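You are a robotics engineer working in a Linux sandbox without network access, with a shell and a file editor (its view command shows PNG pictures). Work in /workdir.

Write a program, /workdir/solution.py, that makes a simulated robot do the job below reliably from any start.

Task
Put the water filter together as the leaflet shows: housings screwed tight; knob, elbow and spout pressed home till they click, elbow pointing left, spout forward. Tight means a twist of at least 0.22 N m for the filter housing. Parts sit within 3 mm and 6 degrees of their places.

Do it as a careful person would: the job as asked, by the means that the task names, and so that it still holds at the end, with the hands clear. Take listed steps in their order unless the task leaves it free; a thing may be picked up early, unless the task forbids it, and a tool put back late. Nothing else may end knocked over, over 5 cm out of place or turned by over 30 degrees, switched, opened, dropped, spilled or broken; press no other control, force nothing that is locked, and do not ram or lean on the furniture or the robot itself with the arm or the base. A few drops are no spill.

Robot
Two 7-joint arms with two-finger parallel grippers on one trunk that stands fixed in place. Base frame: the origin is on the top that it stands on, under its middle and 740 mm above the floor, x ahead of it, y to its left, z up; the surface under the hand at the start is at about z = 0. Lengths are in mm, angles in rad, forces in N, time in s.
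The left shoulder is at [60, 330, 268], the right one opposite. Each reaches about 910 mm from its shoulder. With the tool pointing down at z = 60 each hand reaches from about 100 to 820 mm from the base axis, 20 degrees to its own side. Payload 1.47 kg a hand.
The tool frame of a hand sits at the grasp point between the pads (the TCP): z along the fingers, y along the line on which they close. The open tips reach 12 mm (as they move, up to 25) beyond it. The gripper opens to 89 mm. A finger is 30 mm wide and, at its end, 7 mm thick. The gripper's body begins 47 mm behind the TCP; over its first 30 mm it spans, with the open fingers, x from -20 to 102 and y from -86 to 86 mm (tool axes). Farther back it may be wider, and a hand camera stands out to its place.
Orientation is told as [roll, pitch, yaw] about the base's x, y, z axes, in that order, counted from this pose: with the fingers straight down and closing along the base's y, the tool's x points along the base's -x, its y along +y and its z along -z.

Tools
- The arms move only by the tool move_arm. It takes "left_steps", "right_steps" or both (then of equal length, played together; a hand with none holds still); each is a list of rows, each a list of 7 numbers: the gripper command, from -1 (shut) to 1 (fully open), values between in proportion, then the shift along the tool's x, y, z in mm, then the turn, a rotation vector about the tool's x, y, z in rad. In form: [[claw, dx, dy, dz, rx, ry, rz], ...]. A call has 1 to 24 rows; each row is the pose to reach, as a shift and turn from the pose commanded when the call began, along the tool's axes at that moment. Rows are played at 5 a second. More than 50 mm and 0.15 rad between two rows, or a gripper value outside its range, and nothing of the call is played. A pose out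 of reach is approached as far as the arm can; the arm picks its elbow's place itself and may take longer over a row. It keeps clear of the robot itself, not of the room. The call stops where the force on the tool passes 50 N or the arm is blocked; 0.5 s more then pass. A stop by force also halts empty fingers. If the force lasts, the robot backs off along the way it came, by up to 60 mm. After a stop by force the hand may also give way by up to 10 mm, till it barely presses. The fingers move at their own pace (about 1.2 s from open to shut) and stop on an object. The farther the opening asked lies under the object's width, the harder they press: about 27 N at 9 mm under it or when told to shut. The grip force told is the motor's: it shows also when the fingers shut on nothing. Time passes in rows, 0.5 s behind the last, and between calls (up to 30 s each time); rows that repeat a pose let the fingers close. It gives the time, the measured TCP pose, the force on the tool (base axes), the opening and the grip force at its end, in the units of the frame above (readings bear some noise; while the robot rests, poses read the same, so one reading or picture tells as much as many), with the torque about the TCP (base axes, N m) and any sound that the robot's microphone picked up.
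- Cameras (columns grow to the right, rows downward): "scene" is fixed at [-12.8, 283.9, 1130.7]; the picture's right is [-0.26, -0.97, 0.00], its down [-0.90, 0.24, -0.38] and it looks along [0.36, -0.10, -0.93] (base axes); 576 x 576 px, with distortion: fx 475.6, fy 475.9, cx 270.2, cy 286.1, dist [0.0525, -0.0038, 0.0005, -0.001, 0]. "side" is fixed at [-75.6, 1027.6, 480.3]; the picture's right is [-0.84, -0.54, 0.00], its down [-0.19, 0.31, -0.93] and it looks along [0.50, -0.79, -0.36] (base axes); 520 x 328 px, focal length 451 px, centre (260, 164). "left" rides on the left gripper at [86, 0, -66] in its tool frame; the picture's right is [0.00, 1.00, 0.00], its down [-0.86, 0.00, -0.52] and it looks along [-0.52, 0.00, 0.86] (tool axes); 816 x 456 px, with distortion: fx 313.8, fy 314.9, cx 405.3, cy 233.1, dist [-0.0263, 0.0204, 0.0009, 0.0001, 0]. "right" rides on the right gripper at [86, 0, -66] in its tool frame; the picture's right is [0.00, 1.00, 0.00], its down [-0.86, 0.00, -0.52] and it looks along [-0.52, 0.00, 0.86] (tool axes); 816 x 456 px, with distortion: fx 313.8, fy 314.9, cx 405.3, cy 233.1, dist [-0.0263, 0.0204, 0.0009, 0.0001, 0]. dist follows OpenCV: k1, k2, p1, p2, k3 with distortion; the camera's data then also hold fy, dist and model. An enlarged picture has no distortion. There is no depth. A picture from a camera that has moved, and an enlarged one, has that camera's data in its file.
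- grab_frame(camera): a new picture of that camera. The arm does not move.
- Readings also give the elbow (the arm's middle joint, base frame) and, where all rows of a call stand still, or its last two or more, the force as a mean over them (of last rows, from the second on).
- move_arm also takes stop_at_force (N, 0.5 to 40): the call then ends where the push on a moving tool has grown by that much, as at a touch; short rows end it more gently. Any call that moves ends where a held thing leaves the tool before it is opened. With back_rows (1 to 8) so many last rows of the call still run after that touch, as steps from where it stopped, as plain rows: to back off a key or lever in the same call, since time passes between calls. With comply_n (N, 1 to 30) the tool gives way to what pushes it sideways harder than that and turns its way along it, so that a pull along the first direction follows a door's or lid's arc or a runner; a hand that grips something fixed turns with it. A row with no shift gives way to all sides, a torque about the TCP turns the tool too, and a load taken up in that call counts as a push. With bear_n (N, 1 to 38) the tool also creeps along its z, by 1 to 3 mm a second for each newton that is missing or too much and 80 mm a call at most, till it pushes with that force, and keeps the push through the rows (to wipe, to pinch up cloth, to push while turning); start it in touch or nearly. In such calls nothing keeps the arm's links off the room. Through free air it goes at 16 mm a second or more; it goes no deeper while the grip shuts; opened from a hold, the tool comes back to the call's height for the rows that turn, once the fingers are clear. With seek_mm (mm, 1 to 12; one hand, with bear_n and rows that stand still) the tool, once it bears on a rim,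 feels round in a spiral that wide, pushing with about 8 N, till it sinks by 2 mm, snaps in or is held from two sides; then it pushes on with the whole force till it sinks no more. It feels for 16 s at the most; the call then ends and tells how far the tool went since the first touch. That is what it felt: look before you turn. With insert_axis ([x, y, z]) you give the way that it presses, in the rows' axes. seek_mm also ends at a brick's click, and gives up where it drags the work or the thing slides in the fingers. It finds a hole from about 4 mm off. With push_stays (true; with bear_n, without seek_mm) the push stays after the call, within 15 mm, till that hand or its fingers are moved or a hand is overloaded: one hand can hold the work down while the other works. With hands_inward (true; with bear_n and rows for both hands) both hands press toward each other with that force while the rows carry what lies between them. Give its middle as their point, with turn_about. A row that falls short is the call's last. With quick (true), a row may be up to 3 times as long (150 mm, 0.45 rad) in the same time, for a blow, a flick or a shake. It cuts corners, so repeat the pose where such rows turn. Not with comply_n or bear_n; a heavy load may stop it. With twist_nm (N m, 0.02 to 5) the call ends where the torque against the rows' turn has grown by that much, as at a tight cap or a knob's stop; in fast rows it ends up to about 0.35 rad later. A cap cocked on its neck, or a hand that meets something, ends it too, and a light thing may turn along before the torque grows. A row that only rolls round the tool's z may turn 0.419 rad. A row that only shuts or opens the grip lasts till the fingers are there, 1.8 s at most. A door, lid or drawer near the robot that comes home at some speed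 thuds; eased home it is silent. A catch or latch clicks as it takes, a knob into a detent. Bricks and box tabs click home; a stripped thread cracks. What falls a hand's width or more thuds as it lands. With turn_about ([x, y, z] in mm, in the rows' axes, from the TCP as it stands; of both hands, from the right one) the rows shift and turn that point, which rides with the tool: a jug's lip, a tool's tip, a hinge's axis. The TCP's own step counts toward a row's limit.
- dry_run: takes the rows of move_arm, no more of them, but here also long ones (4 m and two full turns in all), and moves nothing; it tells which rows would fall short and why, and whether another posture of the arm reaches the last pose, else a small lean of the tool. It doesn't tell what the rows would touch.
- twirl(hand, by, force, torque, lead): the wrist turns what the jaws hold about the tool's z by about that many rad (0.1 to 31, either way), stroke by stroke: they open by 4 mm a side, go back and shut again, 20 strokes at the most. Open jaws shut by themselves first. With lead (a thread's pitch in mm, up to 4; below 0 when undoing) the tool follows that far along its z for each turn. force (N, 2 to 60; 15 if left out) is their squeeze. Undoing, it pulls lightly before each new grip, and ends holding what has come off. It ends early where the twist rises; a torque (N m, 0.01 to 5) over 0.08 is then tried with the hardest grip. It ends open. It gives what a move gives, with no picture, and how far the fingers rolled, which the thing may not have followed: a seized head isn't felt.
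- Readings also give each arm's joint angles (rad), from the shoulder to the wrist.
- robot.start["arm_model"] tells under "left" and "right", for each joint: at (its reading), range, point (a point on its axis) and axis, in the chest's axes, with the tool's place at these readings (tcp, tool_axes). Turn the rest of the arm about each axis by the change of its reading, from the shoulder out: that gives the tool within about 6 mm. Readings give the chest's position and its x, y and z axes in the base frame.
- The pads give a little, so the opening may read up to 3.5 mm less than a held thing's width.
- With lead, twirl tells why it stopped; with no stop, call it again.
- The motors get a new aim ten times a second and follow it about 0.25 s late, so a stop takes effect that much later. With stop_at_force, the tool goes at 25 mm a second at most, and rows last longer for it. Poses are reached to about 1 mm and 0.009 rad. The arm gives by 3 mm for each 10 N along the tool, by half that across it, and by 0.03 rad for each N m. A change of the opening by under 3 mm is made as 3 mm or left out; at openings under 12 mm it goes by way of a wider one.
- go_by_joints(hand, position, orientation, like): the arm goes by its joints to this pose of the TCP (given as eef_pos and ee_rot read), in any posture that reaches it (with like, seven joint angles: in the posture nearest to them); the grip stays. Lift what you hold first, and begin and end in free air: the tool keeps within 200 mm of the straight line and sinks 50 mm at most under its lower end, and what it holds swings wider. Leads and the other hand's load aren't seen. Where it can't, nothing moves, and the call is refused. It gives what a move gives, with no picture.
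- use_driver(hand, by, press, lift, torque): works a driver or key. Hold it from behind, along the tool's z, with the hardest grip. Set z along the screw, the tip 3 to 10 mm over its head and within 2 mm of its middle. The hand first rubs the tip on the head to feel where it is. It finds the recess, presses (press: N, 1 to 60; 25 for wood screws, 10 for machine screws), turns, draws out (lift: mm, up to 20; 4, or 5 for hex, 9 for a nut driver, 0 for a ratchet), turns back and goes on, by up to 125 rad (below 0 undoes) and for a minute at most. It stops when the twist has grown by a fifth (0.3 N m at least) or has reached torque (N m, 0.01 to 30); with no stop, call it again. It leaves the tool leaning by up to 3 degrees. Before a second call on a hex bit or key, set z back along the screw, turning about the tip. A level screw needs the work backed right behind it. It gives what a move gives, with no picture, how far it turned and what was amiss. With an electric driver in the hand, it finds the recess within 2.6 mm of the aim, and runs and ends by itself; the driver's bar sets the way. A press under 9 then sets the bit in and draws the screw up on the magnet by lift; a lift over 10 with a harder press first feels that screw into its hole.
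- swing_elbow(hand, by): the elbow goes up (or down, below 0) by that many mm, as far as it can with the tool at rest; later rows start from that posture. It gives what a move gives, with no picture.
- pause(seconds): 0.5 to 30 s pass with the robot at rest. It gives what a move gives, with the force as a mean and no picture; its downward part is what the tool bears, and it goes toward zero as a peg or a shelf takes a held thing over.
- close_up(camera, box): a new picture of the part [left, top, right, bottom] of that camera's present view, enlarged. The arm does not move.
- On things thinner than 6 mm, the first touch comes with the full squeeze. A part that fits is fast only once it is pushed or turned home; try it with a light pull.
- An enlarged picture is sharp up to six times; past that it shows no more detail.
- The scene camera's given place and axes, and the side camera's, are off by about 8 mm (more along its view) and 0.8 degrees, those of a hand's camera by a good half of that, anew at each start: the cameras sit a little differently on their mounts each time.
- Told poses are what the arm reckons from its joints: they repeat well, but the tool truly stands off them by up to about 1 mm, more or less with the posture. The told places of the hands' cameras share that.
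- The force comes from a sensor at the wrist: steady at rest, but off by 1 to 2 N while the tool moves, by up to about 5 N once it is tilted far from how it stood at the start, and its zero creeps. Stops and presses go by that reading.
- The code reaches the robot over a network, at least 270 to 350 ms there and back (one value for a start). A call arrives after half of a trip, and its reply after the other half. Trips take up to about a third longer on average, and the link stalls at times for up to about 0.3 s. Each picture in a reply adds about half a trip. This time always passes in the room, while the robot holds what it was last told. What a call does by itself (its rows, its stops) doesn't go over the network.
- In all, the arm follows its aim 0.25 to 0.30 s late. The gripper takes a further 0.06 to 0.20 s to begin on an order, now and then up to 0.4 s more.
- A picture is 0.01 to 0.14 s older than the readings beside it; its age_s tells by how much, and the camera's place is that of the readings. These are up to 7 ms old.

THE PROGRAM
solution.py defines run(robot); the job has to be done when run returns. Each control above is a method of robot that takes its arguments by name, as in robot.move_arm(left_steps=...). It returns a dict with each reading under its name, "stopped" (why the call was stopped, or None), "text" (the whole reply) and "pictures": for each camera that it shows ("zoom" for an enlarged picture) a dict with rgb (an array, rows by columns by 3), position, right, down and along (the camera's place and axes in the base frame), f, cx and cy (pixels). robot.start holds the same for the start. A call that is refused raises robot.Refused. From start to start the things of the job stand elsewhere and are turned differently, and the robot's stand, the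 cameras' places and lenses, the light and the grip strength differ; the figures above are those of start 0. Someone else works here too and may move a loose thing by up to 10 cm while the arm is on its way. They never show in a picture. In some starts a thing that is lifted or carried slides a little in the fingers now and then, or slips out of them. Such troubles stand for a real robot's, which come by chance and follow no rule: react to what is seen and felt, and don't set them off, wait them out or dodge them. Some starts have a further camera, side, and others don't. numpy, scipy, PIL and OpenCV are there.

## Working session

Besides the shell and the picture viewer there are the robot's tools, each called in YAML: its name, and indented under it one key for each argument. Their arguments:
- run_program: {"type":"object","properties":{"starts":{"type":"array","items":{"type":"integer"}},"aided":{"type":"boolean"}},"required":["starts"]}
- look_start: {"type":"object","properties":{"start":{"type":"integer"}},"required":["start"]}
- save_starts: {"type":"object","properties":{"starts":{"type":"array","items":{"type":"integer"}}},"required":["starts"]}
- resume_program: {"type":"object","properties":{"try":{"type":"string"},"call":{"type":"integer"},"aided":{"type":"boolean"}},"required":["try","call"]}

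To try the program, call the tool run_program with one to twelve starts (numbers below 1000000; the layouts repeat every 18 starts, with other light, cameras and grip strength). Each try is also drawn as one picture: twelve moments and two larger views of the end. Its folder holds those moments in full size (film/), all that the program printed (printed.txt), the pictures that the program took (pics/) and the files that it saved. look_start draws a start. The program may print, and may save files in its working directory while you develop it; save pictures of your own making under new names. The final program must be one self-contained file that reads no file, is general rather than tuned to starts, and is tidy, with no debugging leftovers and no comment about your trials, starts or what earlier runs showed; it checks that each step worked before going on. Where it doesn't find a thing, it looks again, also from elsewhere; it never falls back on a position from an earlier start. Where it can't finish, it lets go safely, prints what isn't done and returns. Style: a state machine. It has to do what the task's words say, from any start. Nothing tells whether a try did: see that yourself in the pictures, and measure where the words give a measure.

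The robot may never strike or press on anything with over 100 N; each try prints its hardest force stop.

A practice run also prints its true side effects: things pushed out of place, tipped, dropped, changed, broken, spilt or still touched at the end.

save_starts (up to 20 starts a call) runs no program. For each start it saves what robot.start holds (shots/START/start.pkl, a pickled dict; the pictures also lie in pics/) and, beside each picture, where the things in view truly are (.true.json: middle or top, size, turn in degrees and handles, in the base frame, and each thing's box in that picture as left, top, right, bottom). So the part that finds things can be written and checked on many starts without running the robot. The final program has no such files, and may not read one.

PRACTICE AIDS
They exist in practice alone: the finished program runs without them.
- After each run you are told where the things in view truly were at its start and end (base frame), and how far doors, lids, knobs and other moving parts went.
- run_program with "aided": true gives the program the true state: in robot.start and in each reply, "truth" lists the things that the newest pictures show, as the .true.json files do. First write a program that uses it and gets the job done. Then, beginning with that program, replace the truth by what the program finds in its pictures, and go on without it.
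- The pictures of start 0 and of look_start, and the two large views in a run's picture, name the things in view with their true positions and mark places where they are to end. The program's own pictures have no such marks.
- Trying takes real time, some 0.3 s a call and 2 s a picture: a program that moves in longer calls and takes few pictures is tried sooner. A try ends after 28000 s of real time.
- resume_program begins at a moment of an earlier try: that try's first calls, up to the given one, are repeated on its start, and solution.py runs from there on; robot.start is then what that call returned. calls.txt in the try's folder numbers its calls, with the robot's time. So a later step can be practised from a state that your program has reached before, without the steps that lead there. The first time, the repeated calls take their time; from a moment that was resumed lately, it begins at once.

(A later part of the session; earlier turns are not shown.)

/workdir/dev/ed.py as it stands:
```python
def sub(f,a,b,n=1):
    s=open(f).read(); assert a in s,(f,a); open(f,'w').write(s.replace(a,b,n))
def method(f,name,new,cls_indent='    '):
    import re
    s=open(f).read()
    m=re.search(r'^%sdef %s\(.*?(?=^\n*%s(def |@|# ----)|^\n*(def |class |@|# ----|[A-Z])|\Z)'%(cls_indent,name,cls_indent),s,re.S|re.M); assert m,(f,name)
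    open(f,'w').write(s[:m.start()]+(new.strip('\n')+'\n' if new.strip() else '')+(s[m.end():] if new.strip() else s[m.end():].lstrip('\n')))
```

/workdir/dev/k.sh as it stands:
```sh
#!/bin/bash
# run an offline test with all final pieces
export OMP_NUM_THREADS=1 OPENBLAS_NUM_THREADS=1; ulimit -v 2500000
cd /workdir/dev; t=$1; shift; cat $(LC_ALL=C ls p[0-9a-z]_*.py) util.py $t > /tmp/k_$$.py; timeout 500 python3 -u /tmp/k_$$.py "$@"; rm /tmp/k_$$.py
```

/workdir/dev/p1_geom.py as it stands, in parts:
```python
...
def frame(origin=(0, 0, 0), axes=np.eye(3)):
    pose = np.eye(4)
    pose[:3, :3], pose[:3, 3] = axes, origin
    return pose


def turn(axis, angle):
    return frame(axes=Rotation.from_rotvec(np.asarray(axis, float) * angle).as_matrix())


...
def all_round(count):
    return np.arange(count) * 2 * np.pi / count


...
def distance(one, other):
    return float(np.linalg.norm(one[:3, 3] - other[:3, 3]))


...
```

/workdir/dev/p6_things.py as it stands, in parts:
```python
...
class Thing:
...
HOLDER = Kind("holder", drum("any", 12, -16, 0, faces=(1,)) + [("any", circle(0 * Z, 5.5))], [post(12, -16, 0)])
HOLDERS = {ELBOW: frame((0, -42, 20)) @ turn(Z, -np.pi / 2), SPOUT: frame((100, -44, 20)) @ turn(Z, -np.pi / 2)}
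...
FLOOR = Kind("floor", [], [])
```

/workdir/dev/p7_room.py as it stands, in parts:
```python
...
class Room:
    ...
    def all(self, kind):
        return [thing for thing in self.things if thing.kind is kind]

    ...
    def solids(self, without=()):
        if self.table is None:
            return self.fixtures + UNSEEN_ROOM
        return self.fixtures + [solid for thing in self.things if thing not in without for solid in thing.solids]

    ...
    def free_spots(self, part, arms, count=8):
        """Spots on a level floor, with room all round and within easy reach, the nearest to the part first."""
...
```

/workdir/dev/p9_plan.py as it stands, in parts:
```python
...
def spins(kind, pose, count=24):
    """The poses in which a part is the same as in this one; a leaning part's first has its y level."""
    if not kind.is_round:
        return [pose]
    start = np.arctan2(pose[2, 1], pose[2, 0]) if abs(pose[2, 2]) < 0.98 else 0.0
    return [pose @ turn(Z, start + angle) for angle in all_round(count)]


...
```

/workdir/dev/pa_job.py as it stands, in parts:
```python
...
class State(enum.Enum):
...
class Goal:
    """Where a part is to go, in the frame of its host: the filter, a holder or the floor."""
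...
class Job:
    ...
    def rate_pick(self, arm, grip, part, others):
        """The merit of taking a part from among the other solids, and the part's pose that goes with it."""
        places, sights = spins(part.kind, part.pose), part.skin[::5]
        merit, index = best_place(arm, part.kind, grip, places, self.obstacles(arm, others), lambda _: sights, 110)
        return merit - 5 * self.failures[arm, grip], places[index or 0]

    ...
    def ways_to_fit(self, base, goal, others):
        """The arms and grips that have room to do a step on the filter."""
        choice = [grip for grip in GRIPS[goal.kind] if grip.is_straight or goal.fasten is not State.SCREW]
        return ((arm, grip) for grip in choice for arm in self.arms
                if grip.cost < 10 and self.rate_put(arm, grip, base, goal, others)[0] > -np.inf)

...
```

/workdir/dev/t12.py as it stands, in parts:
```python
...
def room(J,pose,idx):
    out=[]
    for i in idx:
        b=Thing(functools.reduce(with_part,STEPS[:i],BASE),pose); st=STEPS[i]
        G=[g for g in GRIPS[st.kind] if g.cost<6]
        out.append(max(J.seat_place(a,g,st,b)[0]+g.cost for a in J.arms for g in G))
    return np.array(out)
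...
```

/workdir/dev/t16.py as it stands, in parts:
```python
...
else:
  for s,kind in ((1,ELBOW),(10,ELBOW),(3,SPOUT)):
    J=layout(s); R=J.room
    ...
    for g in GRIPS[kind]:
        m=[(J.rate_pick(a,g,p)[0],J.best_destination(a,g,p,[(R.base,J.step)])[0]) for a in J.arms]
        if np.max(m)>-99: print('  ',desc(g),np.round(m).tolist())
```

```bash
cd /workdir/dev; python3 - <<'E'
from ed import *
f='pa_job.py'
method(f,'destinations','''
    def destinations(self, part, arm):
        """Lists of hosts and goals for a part: its seat, then places from which it can be taken better."""
        kind, base = part.kind, self.room.base
        yield [(base, self.step)]
        others = self.room.solids(without=[part])
        ways = list(self.ways_to_fit(base, self.step, self.room.solids(without=[part, base])))

        def is_handy(pose):
            return any(self.rate_pick(*way, Thing(kind, pose), others)[0] > -np.inf for way in ways)

        if kind in HOLDERS:
            yield [(holder, Goal(kind, places, 14, State.SLIDE)) for holder in self.room.free_holders(part)
                   if (places := [turn(Z, yaw) for yaw in all_round(8) if is_handy(holder.pose @ turn(Z, yaw))])]
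        fitters = [fitter for fitter, _ in ways] or [arm]
        spots = self.room.free_spots(part, {arm, arm if arm in fitters else fitters[0]})
        for rest in kind.rests:
            if rest[2, 2] > -0.5:
                places = [frame(spot) @ turn(Z, yaw) @ place for spot in spots for yaw in all_round(12)
                          for place in spins(kind, rest, 1 if rest[2, 2] > 0.5 else 2)]
                yield [(Thing(FLOOR, frame()), Goal(kind, places, 0, State.SET_DOWN))] if places else []
''')
method('p7_room.py','free_holders','''
    def free_holders(self, part):
        others = [thing for thing in self.things if thing.kind in HOLDERS and thing is not part]
        return [holder for holder in self.all(HOLDER) if all(distance(other.pose, holder.pose) > 8 for other in others)]
''')
E
sed -i 's/for s,kind in ((1,ELBOW),(10,ELBOW),(3,SPOUT))/for s,kind in ((1,ELBOW),(10,ELBOW))/; s/J.rate_pick(a,g,p)/J.rate_pick(a,g,p,R.solids(without=[p]))/; s/if np.max(m)>-99/if np.max(np.array(m)[:,1])>-99/' t16.py; ./k.sh t16.py x > /tmp/o1 & ./k.sh tp.py 1 10 | sed 's/.*hous[^;]*;//' ; wait; cat /tmp/o1
```

```text
 elbo r c0 24/34; REST [ 250. -671.   21.] 1.0; elbo r c6 15/27; spou r c0 33/29; 36s
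 elbo r c0 24/34; REST [ 247. -623.   17.] 1.0; elbo r c6 15/28; spou r c0 33/29; 38s
1 part [ 249.58 -670.61   20.94] [-0.12 -0.99] seat [ 235.95 -330.28   48.49] [-0.91 -0.41] base [ 375.78 -282.81] wall 639.0
   dir(0.0 0.0 -1.0) cam(-1.0 0.0 0.0) w18 [[-inf, 2.0], [24.0, -inf]]
   dir(0.0 0.0 -1.0) cam(1.0 -0.0 0.0) w18 [[-inf, 3.0], [24.0, -inf]]
   dir(0.0 0.4 -0.9) cam(-1.0 0.0 0.0) w17 [[-inf, -7.0], [8.0, -inf]]
   dir(0.0 0.6 -0.8) cam(-1.0 0.0 0.0) w17 [[-inf, -12.0], [8.0, -inf]]
   dir(0.0 -0.6 -0.8) cam(-1.0 0.0 0.0) w17 [[-inf, -inf], [-inf, 16.0]]
   dir(0.0 -0.6 -0.8) cam(1.0 -0.0 0.0) w17 [[-inf, -inf], [-inf, 21.0]]
10 part [ 247.2  -622.97   17.41] [-0.07 -1.  ] seat [ 214.98 -349.55   48.39] [-0.78 -0.62] base [ 338.96 -269.34] wall 639.0
   dir(0.0 0.0 -1.0) cam(-1.0 0.0 0.0) w18 [[-inf, 1.0], [24.0, -inf]]
   dir(0.0 0.0 -1.0) cam(1.0 -0.0 0.0) w18 [[-inf, 7.0], [24.0, -inf]]
   dir(0.0 -0.4 -0.9) cam(-1.0 0.0 0.0) w17 [[-inf, -inf], [-inf, 6.0]]
   dir(0.0 -0.4 -0.9) cam(1.0 -0.0 0.0) w17 [[-inf, -inf], [-inf, 7.0]]
   dir(0.0 -0.6 -0.8) cam(-1.0 0.0 0.0) w17 [[-inf, -inf], [-inf, 16.0]]
   dir(0.0 -0.6 -0.8) cam(1.0 -0.0 0.0) w17 [[-inf, -inf], [-inf, 22.0]]
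```

```bash
cd /workdir/dev; ls; wc -l p*.py dbg.py; cat b.sh; ls ../runs | tail -5
```

```text
b.sh
ck.sh
dbg.py
e1.py
e10.py
e2.py
e3.py
e4.py
e5.py
e6.py
e7.py
e8.py
e9.py
e_common.py
ed.py
fing.py
k.sh
kin.py
lg.sh
lib0.py
m9l.npy
m9lt.npy
m9r.npy
m9rt.npy
mont.py
mounts.pkl
off.py
p1_geom.py
p2_outline.py
p3_view.py
p4_solids.py
p5_hand.py
p6_things.py
p7_room.py
p8_arm.py
p9_plan.py
pa_job.py
sh.py
t1.py
t10.py
t11.py
t12.py
t13.py
t14.py
t15.py
t16.py
t2.py
t3.py
t4.py
t5.py
t6.py
t7.py
t8.py
t9.py
tp.py
util.py
x1.py
    70 p1_geom.py
   103 p2_outline.py
   269 p3_view.py
   108 p4_solids.py
    57 p5_hand.py
   138 p6_things.py
   179 p7_room.py
   222 p8_arm.py
   121 p9_plan.py
   704 pa_job.py
   142 dbg.py
  2113 total
#!/bin/bash
# build solution.py ; "b.sh final" leaves the debug wrapper out
cd /workdir/dev
if [ "$1" = final ]; then cat $(LC_ALL=C ls p[0-9a-z]_*.py) > ../solution.py; else cat $(LC_ALL=C ls p[0-9a-z]_*.py) dbg.py $@ > ../solution.py; fi
python3 -m py_compile ../solution.py && wc -l ../solution.py; rm -rf ../__pycache__
020_start8
021_start8
022_start8
023_start0
023_start5
```

```bash
cd /workdir/dev; cat p1_geom.py p2_outline.py p3_view.py p4_solids.py
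```

```text
import collections
import contextlib
import copy
import enum
import functools
import itertools
import re
from dataclasses import dataclass, field, replace

import cv2
import numpy as np
from scipy.spatial.transform import Rotation
from scipy.stats import qmc

# --------------------------------------------------------------------------------------
# Frames: 4 x 4 matrices, lengths in mm
# --------------------------------------------------------------------------------------

X, Y, Z = np.eye(3)


def frame(origin=(0, 0, 0), axes=np.eye(3)):
    pose = np.eye(4)
    pose[:3, :3], pose[:3, 3] = axes, origin
    return pose


def turn(axis, angle):
    return frame(axes=Rotation.from_rotvec(np.asarray(axis, float) * angle).as_matrix())


def inverse(pose):
    return frame(-pose[:3, :3].T @ pose[:3, 3], pose[:3, :3].T)


def apply(pose, points):
    return np.asarray(points, float) @ pose[:3, :3].T + pose[:3, 3]


def raised(pose, height):
    return frame(Z * height) @ pose


def backed(tool, way):
    return tool @ frame(-way * Z)


def levelled(pose):
    return frame(pose[:3, 3] * (1, 1, 0)) @ turn(Z, np.arctan2(pose[1, 0], pose[0, 0]))


def all_round(count):
    return np.arange(count) * 2 * np.pi / count


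def unit(vectors):
    return vectors / (np.linalg.norm(vectors, axis=-1, keepdims=True) + 1e-12)


def rotvec(pose):
    return Rotation.from_matrix(pose[:3, :3]).as_rotvec()


def distance(one, other):
    return float(np.linalg.norm(one[:3, 3] - other[:3, 3]))


def box_corners(low, high):
    return np.array(list(itertools.product(*zip(low, high))), float)


# --------------------------------------------------------------------------------------
# Outlines. A feature maps the eye's place to edge points, their tangents and the
# directions in which its colour ends; a shape is a list of (colour, feature).
# --------------------------------------------------------------------------------------


def round_about(radius):
    angles = np.linspace(0, 2 * np.pi, int(np.clip(2 * radius, 20, 44)), endpoint=False)
    outward = np.c_[np.cos(angles), np.sin(angles), 0 * angles]
    return outward, np.cross(Z, outward)


def circle(centre, radius, facing=1):
    """A round edge on a face that looks up (facing 1) or down (facing -1)."""
    outward, tangent = round_about(radius)

    def feature(eye):
        count = len(outward) if (eye[2] - centre[2]) * facing > 0 else 0
        return centre + radius * outward[:count], tangent[:count], outward[:count]
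    return feature


def rims(radius, low, high, side=1, faces=(-1, 1)):
    """The stretches of a cylinder's two rims that bound it (side 1) or its bore (side -1).

    faces names the ends that are bare: -1 the lower one, 1 the upper one.
    """
    outward, tangent = round_about(radius)

    def feature(eye):
        found = []
        for height, facing in ((low, -1), (high, 1)):
            points = radius * outward + height * Z
            wall_seen = side * np.sum(outward * (eye - points), 1) > 0
            bounds = wall_seen != (facing in faces and (eye[2] - height) * facing > 0)
            found.append((points[bounds], tangent[bounds], side * outward[bounds] + facing * Z))
        return tuple(np.concatenate(column) for column in zip(*found))
    return feature


def tube(path, radius):
    """Both flanks of a round rod along the path."""
    path = np.asarray(path, float)
    tangent = unit(np.gradient(path, axis=0))

    def feature(eye):
        sight = eye - path
        sight -= tangent * np.sum(sight * tangent, 1, keepdims=True)
        lean = np.minimum(radius / np.linalg.norm(sight, axis=1, keepdims=True), 1)
        across = np.cross(tangent, unit(sight)) * np.sqrt(1 - lean ** 2)
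        outward = np.concatenate([lean * unit(sight) + across, lean * unit(sight) - across])
        return np.tile(path, (2, 1)) + radius * outward, np.tile(tangent, (2, 1)), outward
    return feature


def spaced(start, end, step=3.0):
    count = max(2, int(np.linalg.norm(np.subtract(end, start)) / step) + 1)
    return np.linspace(start, end, count)


def flanks(radius, low, high):
    return tube(spaced(low * Z, high * Z, max(2.0, (high - low) / 14)), radius)


def line(start, end, outward, step=3.0, seen_from=0):
    """A straight edge, if need be only as seen from outside (seen_from 1) or from inside (-1)."""
    points = spaced(start, end, step)
    tangent, outward = (np.tile(unit(np.array(v, float)), (len(points), 1))
                        for v in (points[1] - points[0], outward))

    def feature(eye):
        count = 0 if seen_from * (eye - points[0]) @ outward[0] < 0 else len(points)
        return points[:count], tangent[:count], outward[:count]
    return feature


def oblong(centre, half_x, half_y, corner, **manner):
    """The four sides of a level rectangle, without its corners."""
    sides = []
    for outward, along, reach, length in ((X, Y, half_x, half_y), (Y, X, half_y, half_x)):
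        for sign in (1, -1):
            middle, half = centre + sign * reach * outward, (length - corner) * along
            sides.append(line(middle - half, middle + half, sign * outward, **manner))
    return sides


def placed(pose, feature):
    back = inverse(pose)

    def moved(eye):
        points, tangent, outward = feature(apply(back, eye))
        return apply(pose, points), tangent @ pose[:3, :3].T, outward @ pose[:3, :3].T
    return moved


def drum(colour, radius, low, high, faces=(-1, 1)):
    return [(colour, rims(radius, low, high, faces=faces)), (colour, flanks(radius, low + 1, high - 1))]


def moved_shape(pose, shape):
    return [(colour, placed(pose, feature)) for colour, feature in shape]


# --------------------------------------------------------------------------------------
# Pictures, and fitting a shape's pose to them
# --------------------------------------------------------------------------------------

# Colour: (how much of it a pixel has, the step in that measure that makes a clear edge)
COLOURS = {
    "blue": (lambda r, g, b: (b - r) / (r + g + b), 0.10),
    "red": (lambda r, g, b: (r - g) / (r + g + b), 0.12),
    "yellow": (lambda r, g, b: (np.minimum(r, g) - b) / (r + g + b), 0.09),
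    "green": (lambda r, g, b: (g - np.maximum(r, b)) / (r + g + b), 0.06),
    "dark": (lambda r, g, b: -np.log(r + g + b), 0.25),
    "plain": (lambda r, g, b: -(np.abs(g - r) + np.abs(g - b)) / (r + g + b), 0.05),
    "any": (lambda r, g, b: np.log(np.dstack([r, g, b])), 0.10),
}


class View:
    """One picture with its camera's pose and the solids that cover parts of it."""

    STEPS = 400     # in a clear edge

    def __init__(self, picture, pose, covers=()):
        self.rgb = picture["rgb"]
        self.place(pose)
        self.focal = np.array([picture["f"], picture.get("fy", picture["f"])])
        self.centre = np.array([picture["cx"], picture["cy"]])
        self.lens = np.array(picture.get("dist", np.zeros(5)), float)
        self.size = np.array(self.rgb.shape[1::-1])
        self.covers = list(covers)
        self._channels = {}

    def place(self, pose):
        self.pose, self.eye = pose, pose[:3, 3]

    def behind(self, solids):
        """The same view, with what these solids hide left out."""
        view = copy.copy(self)
        view.covers = [*self.covers, Solids(solids)]
        return view

    def channel(self, colour):
        """How much of the colour each pixel has, in small whole steps."""
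        if colour not in self._channels:
            measure, clear_edge = COLOURS[colour]
            smooth = cv2.GaussianBlur(self.rgb.astype(np.float32), (0, 0), 0.9) + 10
            self._channels[colour] = (measure(*cv2.split(smooth)) * (self.STEPS / clear_edge)).astype(np.int16)
        return self._channels[colour]

    def project(self, points):
        local = (points - self.eye) @ self.pose[:3, :3]
        depth = np.maximum(local[..., 2], 1e-3)
        x, y = np.clip(local[..., 0] / depth, -3, 3), np.clip(local[..., 1] / depth, -3, 3)
        k1, k2, p1, p2, _ = self.lens
        r2 = x * x + y * y
        gain = 1 + r2 * (k1 + r2 * k2)
        bent = np.stack([x * gain + 2 * p1 * x * y + p2 * (r2 + 2 * x * x),
                         y * gain + 2 * p2 * x * y + p1 * (r2 + 2 * y * y)], -1)
        return bent * self.focal + self.centre

    def shows(self, points, border=3):
        pixels = self.project(points)
        shown = np.all((pixels > border) & (pixels < self.size - 1 - border), -1)
        shown &= (points - self.eye) @ self.pose[:3, 2] > 20
        for cover in self.covers:
            shown[shown] = ~cover.hides(self.eye, points[shown])
        return shown

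    def sample(self, colour, pixels):
        """How much of the colour there is at the pixels, in units of a clear edge."""
        pixels = pixels.astype(np.float32)
        return cv2.remap(self.channel(colour), pixels[..., 0], pixels[..., 1], cv2.INTER_LINEAR,
                         borderMode=cv2.BORDER_REPLICATE) / np.float32(self.STEPS)

    def contrast(self, colour, inside, outside):
        step = self.sample(colour, inside) - self.sample(colour, outside)
        return np.abs(step).max(-1) if colour == "any" else step


class Edges:
    """The edge points of one colour that a view should show of a shape at a pose."""

    def __init__(self, view, colour, points, tangent, outward, pivot, axes):
        self.view, self.colour = view, colour
        self.pixels = view.project(points)
        along = unit(view.project(points + 0.1 * tangent) - self.pixels)
        normal = np.c_[along[:, 1], -along[:, 0]]
        across = unit(np.cross(tangent, view.eye - points))
        across *= np.sign(np.sum(across * outward, 1, keepdims=True))
        scale = np.sum(normal * (view.project(points + 0.1 * across) - self.pixels), 1) / 0.1
        self.along, self.normal = along, normal * np.sign(scale)[:, None]
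        self.scale = np.abs(scale) + 1e-6
        moves = [np.broadcast_to(axis, points.shape) for axis in axes.T]
        moves += [np.cross(axis, points - pivot) for axis in axes.T]
        self.flow = np.stack([view.project(points + 1e-3 * move) - self.pixels
                              for move in moves], -1) / 1e-3

    def votes(self, steps, slack):
        """For each trial step of the pose, how many points lie on their edge within slack mm."""
        pixels = self.pixels + np.einsum("pij,sj->spi", self.flow, steps)
        gap = self.normal * np.maximum(slack * self.scale, 1.3)[:, None]
        return np.clip(self.view.contrast(self.colour, pixels - gap, pixels + gap), 0, 1).sum(1)

    def nearest(self, reach):
        """Each point's way in pixels to the best edge within reach mm, and that edge's contrast."""
        span = np.maximum(reach * self.scale, 2.0)[:, None]
        grid = np.linspace(-1, 1, 25)
        pixels = self.pixels[:, None] + self.normal[:, None] * (span * grid)[..., None]
        gap = (self.normal * np.maximum(span / 10, 1.2))[:, None]
        contrast = sum(self.view.contrast(self.colour, pixels + aside - gap, pixels + aside + gap)
                       for aside in self.along[:, None] * np.array([-1.5, 0, 1.5])[:, None, None, None]) / 3
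        before, here, after = contrast[:, :-2], contrast[:, 1:-1], contrast[:, 2:]
        merit = np.sqrt(np.clip(here, 0, 4)) * (1 - 0.6 * grid[1:-1] ** 2)
        merit[(here < before) | (here < after)] = 0
        rows, best = np.arange(len(here)), merit.argmax(1)
        before, here, after = before[rows, best], here[rows, best], after[rows, best]
        between = np.clip((after - before) / (2 * (2 * here - before - after) + 1e-9), -0.5, 0.5)
        offset = (grid[best + 1] + between * (grid[1] - grid[0])) * span[:, 0]
        return offset, np.where(merit[rows, best] > 0, here, 0)


def edges_of(shape, pose, views, axes):
    found = []
    for view in views:
        eye, by_colour = apply(inverse(pose), view.eye), {}
        for colour, feature in shape:
            by_colour.setdefault(colour, []).append(feature(eye))
        for colour, pieces in by_colour.items():
            points, tangent, outward = (np.concatenate(column) @ pose[:3, :3].T
                                        for column in zip(*pieces))
            points += pose[:3, 3]
            shown = view.shows(points)
            if shown.any():
                found.append(Edges(view, colour, points[shown], tangent[shown], outward[shown],
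                                   pose[:3, 3], axes))
    return found


@dataclass
class Fit:
    pose: np.ndarray
    support: float = 0.0        # the share of the expected edge points that were found
    count: int = 0              # how many were found

    @property
    def merit(self):
        """The support, discounted where little of the shape was in view."""
        return self.support * self.count / (self.count + 15)


def likeness(shape, pose, views, slack):
    """A quick measure, from 0 to 1, of how well the views show a shape within slack mm of a pose."""
    edges = edges_of(shape, pose, views, np.eye(3))
    return sum(e.votes(np.zeros((1, 6)), slack)[0] for e in edges) / (15 + sum(len(e.pixels) for e in edges))


TRIAL_STEPS = np.r_[np.zeros((1, 6)), 2 * qmc.Sobol(6, seed=1).random(1024) - 1]


def fit(shape, start, spread, views, axes=np.eye(3), grain=0.3):
    """Fit a pose that may lie off start by spread (three shifts, three turns, along axes).

    grain is how closely, in mm, the views can be expected to agree with the shape.
    """
    spread, total = np.maximum(spread, 1e-5), np.zeros(6)

    def pose():
        axes_now = Rotation.from_rotvec(axes @ total[3:]).as_matrix() @ start[:3, :3]
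        return frame(start[:3, 3] + axes @ total[:3], axes_now)

    span = spread.astype(float)
    for _ in range(4):
        edges = edges_of(shape, pose(), views, axes)
        if not edges:
            return Fit(start)
        sweep = np.concatenate([np.abs(np.einsum("pi,pij->pj", e.normal, e.flow)) / e.scale[:, None]
                                for e in edges]).mean(0) * span
        slack = max(0.25 * np.linalg.norm(sweep), grain)
        steps = TRIAL_STEPS * span
        votes = sum(e.votes(steps, slack) for e in edges)
        total += steps[np.argmax(votes * (1 - 0.03 * np.sum(((total + steps) / spread) ** 2, 1)))]
        span *= 0.45
        if slack <= 1.5 * grain:
            break

    for reach in np.maximum(np.array([2.5, 1.6, 1.0, 0.0, 0.0]) * slack, 3 * grain):
        edges = edges_of(shape, pose(), views, axes)
        if not edges:
            return Fit(start)
        offset, contrast = (np.concatenate(column) for column in zip(*(e.nearest(reach) for e in edges)))
        slope = np.concatenate([np.einsum("pi,pij->pj", e.normal, e.flow) for e in edges])
        noise = np.maximum(np.concatenate([e.scale for e in edges]) * reach / 3, 0.7)
        step = np.zeros(6)
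        for _ in range(4):
            miss = (offset - slope @ step) / noise
            weight = np.clip(2 * contrast - 0.5, 0, 1) / (noise * (1 + miss ** 2)) ** 2
            stiffness = slope.T @ (weight[:, None] * slope) / 4 + np.diag(4 / spread ** 2)
            step = np.linalg.solve(stiffness, slope.T @ (weight * offset) / 4 - 4 * total / spread ** 2)
        total += step
    found = (np.abs(miss) < 1.5) & (contrast > 0.5)
    return Fit(pose(), found.mean(), int(found.sum()))


class Plan:
    """The table as seen from above, pieced together from several views."""

    CELL = 3.0

    def __init__(self, views, low, high):
        self.views, self.layers, self.sights = views, {}, {}
        ticks = [np.arange(start, end, 3 * self.CELL) for start, end in zip(low, high)]
        self.coarse = np.stack(np.meshgrid(*ticks, indexing="ij"), -1)
        self.grid = self.refined(self.coarse)

    @staticmethod
    def refined(values):
        return cv2.resize(values.astype(np.float32), None, fx=3, fy=3)

    def sight(self, view, height):
        """The coarse cells' pixels in a view, and the weight that the view has for them."""
        if (view, height) not in self.sights:
            points = np.dstack([self.coarse, np.full(self.coarse.shape[:2], height)])
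            weight = view.shows(points.reshape(-1, 3)).reshape(points.shape[:2]) * unit(view.eye - points)[..., 2] ** 4
            self.sights[view, height] = view.project(points), weight
        return self.sights[view, height]

    def layer(self, colour, height):
        """How much of the colour there is at this height, in units of a clear edge; nan where unseen."""
        if (colour, height) not in self.layers:
            total = weights = 0
            for view in self.views:
                pixels, weight = map(self.refined, self.sight(view, height))
                total += np.atleast_3d(view.sample(colour, pixels))[..., 0] * weight
                weights += weight
            self.layers[colour, height] = total / np.where(weights > 0.01, weights, np.nan)
        return self.layers[colour, height]

    def extent(self, colour):
        """The corners of the box round the wide stretches that have this colour."""
        amount = self.layer(colour, 0)
        mask = cv2.medianBlur((amount > 0.6 * np.nanpercentile(amount, 90)).astype(np.uint8), 5)
        rows, columns = (np.flatnonzero(mask.sum(axis) * self.CELL > 100) for axis in (1, 0))
        return self.grid[rows[0], columns[0]], self.grid[rows[-1], columns[-1]]

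    def matches(self, shape, rest, yaws):
        """Poses, each the rest turned by a yaw and shifted, where the shape's outline shows; the best first."""
        outline = []
        for colour, feature in shape:
            outline += [((colour, 10 * round(point[2] / 10)), point[:2], unit(way[:2]))
                        for point, tangent, way in zip(*placed(rest, feature)(5000 * Z + 1))
                        if np.hypot(*way[:2]) > 0.5 and abs(tangent[2]) < 0.9]
        outline = outline[::1 + len(outline) // 110]
        margin = int(max(np.hypot(*point) for _, point, _ in outline) / self.CELL) + 3
        layers = {key: np.pad(self.layer(*key), margin, mode="edge") for key in {key for key, _, _ in outline}}
        rows, columns = self.grid.shape[:2]
        best, best_yaw = np.zeros((2, rows, columns), np.float32)
        for yaw in yaws:
            score = np.zeros_like(best)
            for key, point, (x, y) in outline:
                cross = (point + 3.5 * np.array([(-x, -y), (x, y), (-y, x), (y, -x)])) @ turn(Z, yaw)[:2, :2].T
                inside, outside, before, after = (layers[key][i:i + rows, j:j + columns]
                                                  for i, j in margin + np.rint(cross / self.CELL).astype(int))
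                step = np.abs(inside - outside) if key[0] == "any" else inside - outside
                score += np.minimum(np.fmax(step - np.abs(before - after), 0), 1)
            best_yaw[score > best] = yaw
            best = np.maximum(best, score)
        peaks = np.argwhere((best == cv2.dilate(best, np.ones((9, 9)))) & (best > 0))
        for i, j in peaks[np.argsort(-best[tuple(peaks.T)])]:
            yield frame((*self.grid[i, j], 0)) @ turn(Z, best_yaw[i, j]) @ rest

# --------------------------------------------------------------------------------------
# Solids: boxes and cylinders that take up room and hide what lies behind them
# --------------------------------------------------------------------------------------


@dataclass
class Solid:
    pose: np.ndarray
    half: np.ndarray
    is_round: bool = False
    is_floor: bool = False      # a well-known surface that the fingers may come close to


def block(low, high, **manner):
    return Solid(frame(np.add(low, high) / 2), np.abs(np.subtract(high, low)) / 2, **manner)


def rod(radius, start, end):
    along = np.subtract(end, start)
    axes = Rotation.align_vectors([along], [Z])[0].as_matrix()
    half = np.array([radius, radius, np.linalg.norm(along) / 2])
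    return Solid(frame(np.add(start, end) / 2, axes), half, is_round=True)


def post(radius, low, high, x=0.0, y=0.0):
    return block((x - radius, y - radius, low), (x + radius, y + radius, high), is_round=True)


def moved(pose, solids):
    return [replace(solid, pose=pose @ solid.pose) for solid in solids]


def off_axis(solids, pose):
    """The solids that don't stand right under or over a pose."""
    return [solid for solid in solids if np.linalg.norm((solid.pose - pose)[:2, 3]) > 3]


def skin(solids, step=12.0):
    """Points all over the solids' surfaces."""
    found = []
    for solid in solids:
        ticks = [np.linspace(-1, 1, int(np.ceil(2 * half / step)) + 1) for half in solid.half]
        grid = np.stack(np.meshgrid(*ticks), -1).reshape(-1, 3)
        grid = grid[np.abs(grid).max(1) == 1]
        if solid.is_round:
            grid[:, :2] = unit(grid[:, :2]) * np.abs(grid[:, :2]).max(1, keepdims=True)
        found.append(apply(solid.pose, grid * solid.half))
    return np.concatenate(found)


class Solids:
    FLOOR_GAIN = 8.0            # a gap to a floor counts this many times

    def __init__(self, solids):
        self.back = np.array([inverse(solid.pose) for solid in solids])
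        self.middle = np.array([solid.pose[:3, 3] for solid in solids])
        self.half = np.array([solid.half for solid in solids])[:, None]
        self.size = np.linalg.norm(self.half[:, 0], axis=1)
        self.is_round = np.array([solid.is_round for solid in solids])[:, None]
        self.gain = np.array([self.FLOOR_GAIN if solid.is_floor else 1.0 for solid in solids])[:, None]

    def _local(self, points, which=slice(None)):
        back = self.back[which]
        return np.atleast_2d(points) @ back[:, :3, :3].transpose(0, 2, 1) + back[:, None, :3, 3]

    def _gaps(self, points, which=slice(None)):
        local = np.abs(self._local(points, which))
        radial = np.hypot(local[..., :1], local[..., 1:2])
        across = np.where(self.is_round[which, None], radial * (1, 0), local[..., :2])
        out = np.concatenate([across, local[..., 2:]], -1) - self.half[which]
        return np.linalg.norm(np.maximum(out, 0), axis=-1) + np.minimum(out.max(-1), 0)

    def gap(self, points, radii=0.0, enough=40.0):
        """The least distance from balls round the points to any solid, up to enough."""
        middle = points.mean(0)
        size = np.max(np.linalg.norm(points - middle, axis=1) + radii)
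        near = self._gaps(middle)[:, 0] < size + enough
        return float(np.min((self._gaps(points, near) - radii) * self.gain[near], initial=enough))

    def hides(self, eye, points):
        """Which of the points have a solid between them and the eye."""
        rays = points + 2.5 * unit(eye - points) - eye
        to_middle = self.middle - eye
        reach = np.sqrt(np.maximum(np.sum(to_middle ** 2, 1) - self.size ** 2, 0))
        ray_index, index = np.nonzero((unit(rays) @ to_middle.T > reach) | (reach == 0))
        start, half = self._local(eye)[index, 0].T, self.half[index, 0].T
        ray = np.einsum("nij,nj->in", self.back[index, :3, :3], rays[ray_index]) + 1e-9
        one, other = (-half - start) / ray, (half - start) / ray
        enter, leave = np.minimum(one, other).max(0), np.maximum(one, other).min(0)
        a, b = ray[0] ** 2 + ray[1] ** 2, ray[0] * start[0] + ray[1] * start[1]
        root = np.sqrt(np.maximum(b * b - a * (start[0] ** 2 + start[1] ** 2 - half[0] ** 2), 0))
        enter = np.where(self.is_round[index, 0], np.maximum(enter, (-b - root) / a), enter)
        leave = np.where(self.is_round[index, 0], np.minimum(leave, (-b + root) / a), leave)
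        return np.bincount(ray_index[np.maximum(enter, 0) < np.minimum(leave, 1)], minlength=len(points)) > 0


def self_hidden(shape, solids):
    """The shape without the edges that its own solids hide."""
    cover = Solids([replace(solid, half=solid.half - 0.7) for solid in solids])

    def merged(features, eye):
        columns = [np.concatenate(column) for column in zip(*(feature(eye) for feature in features))]
        seen = ~cover.hides(eye, columns[0])
        return [column[seen] for column in columns]

    return [(colour, functools.partial(merged, [feature for its, feature in shape if its == colour]))
            for colour in dict(shape)]
```

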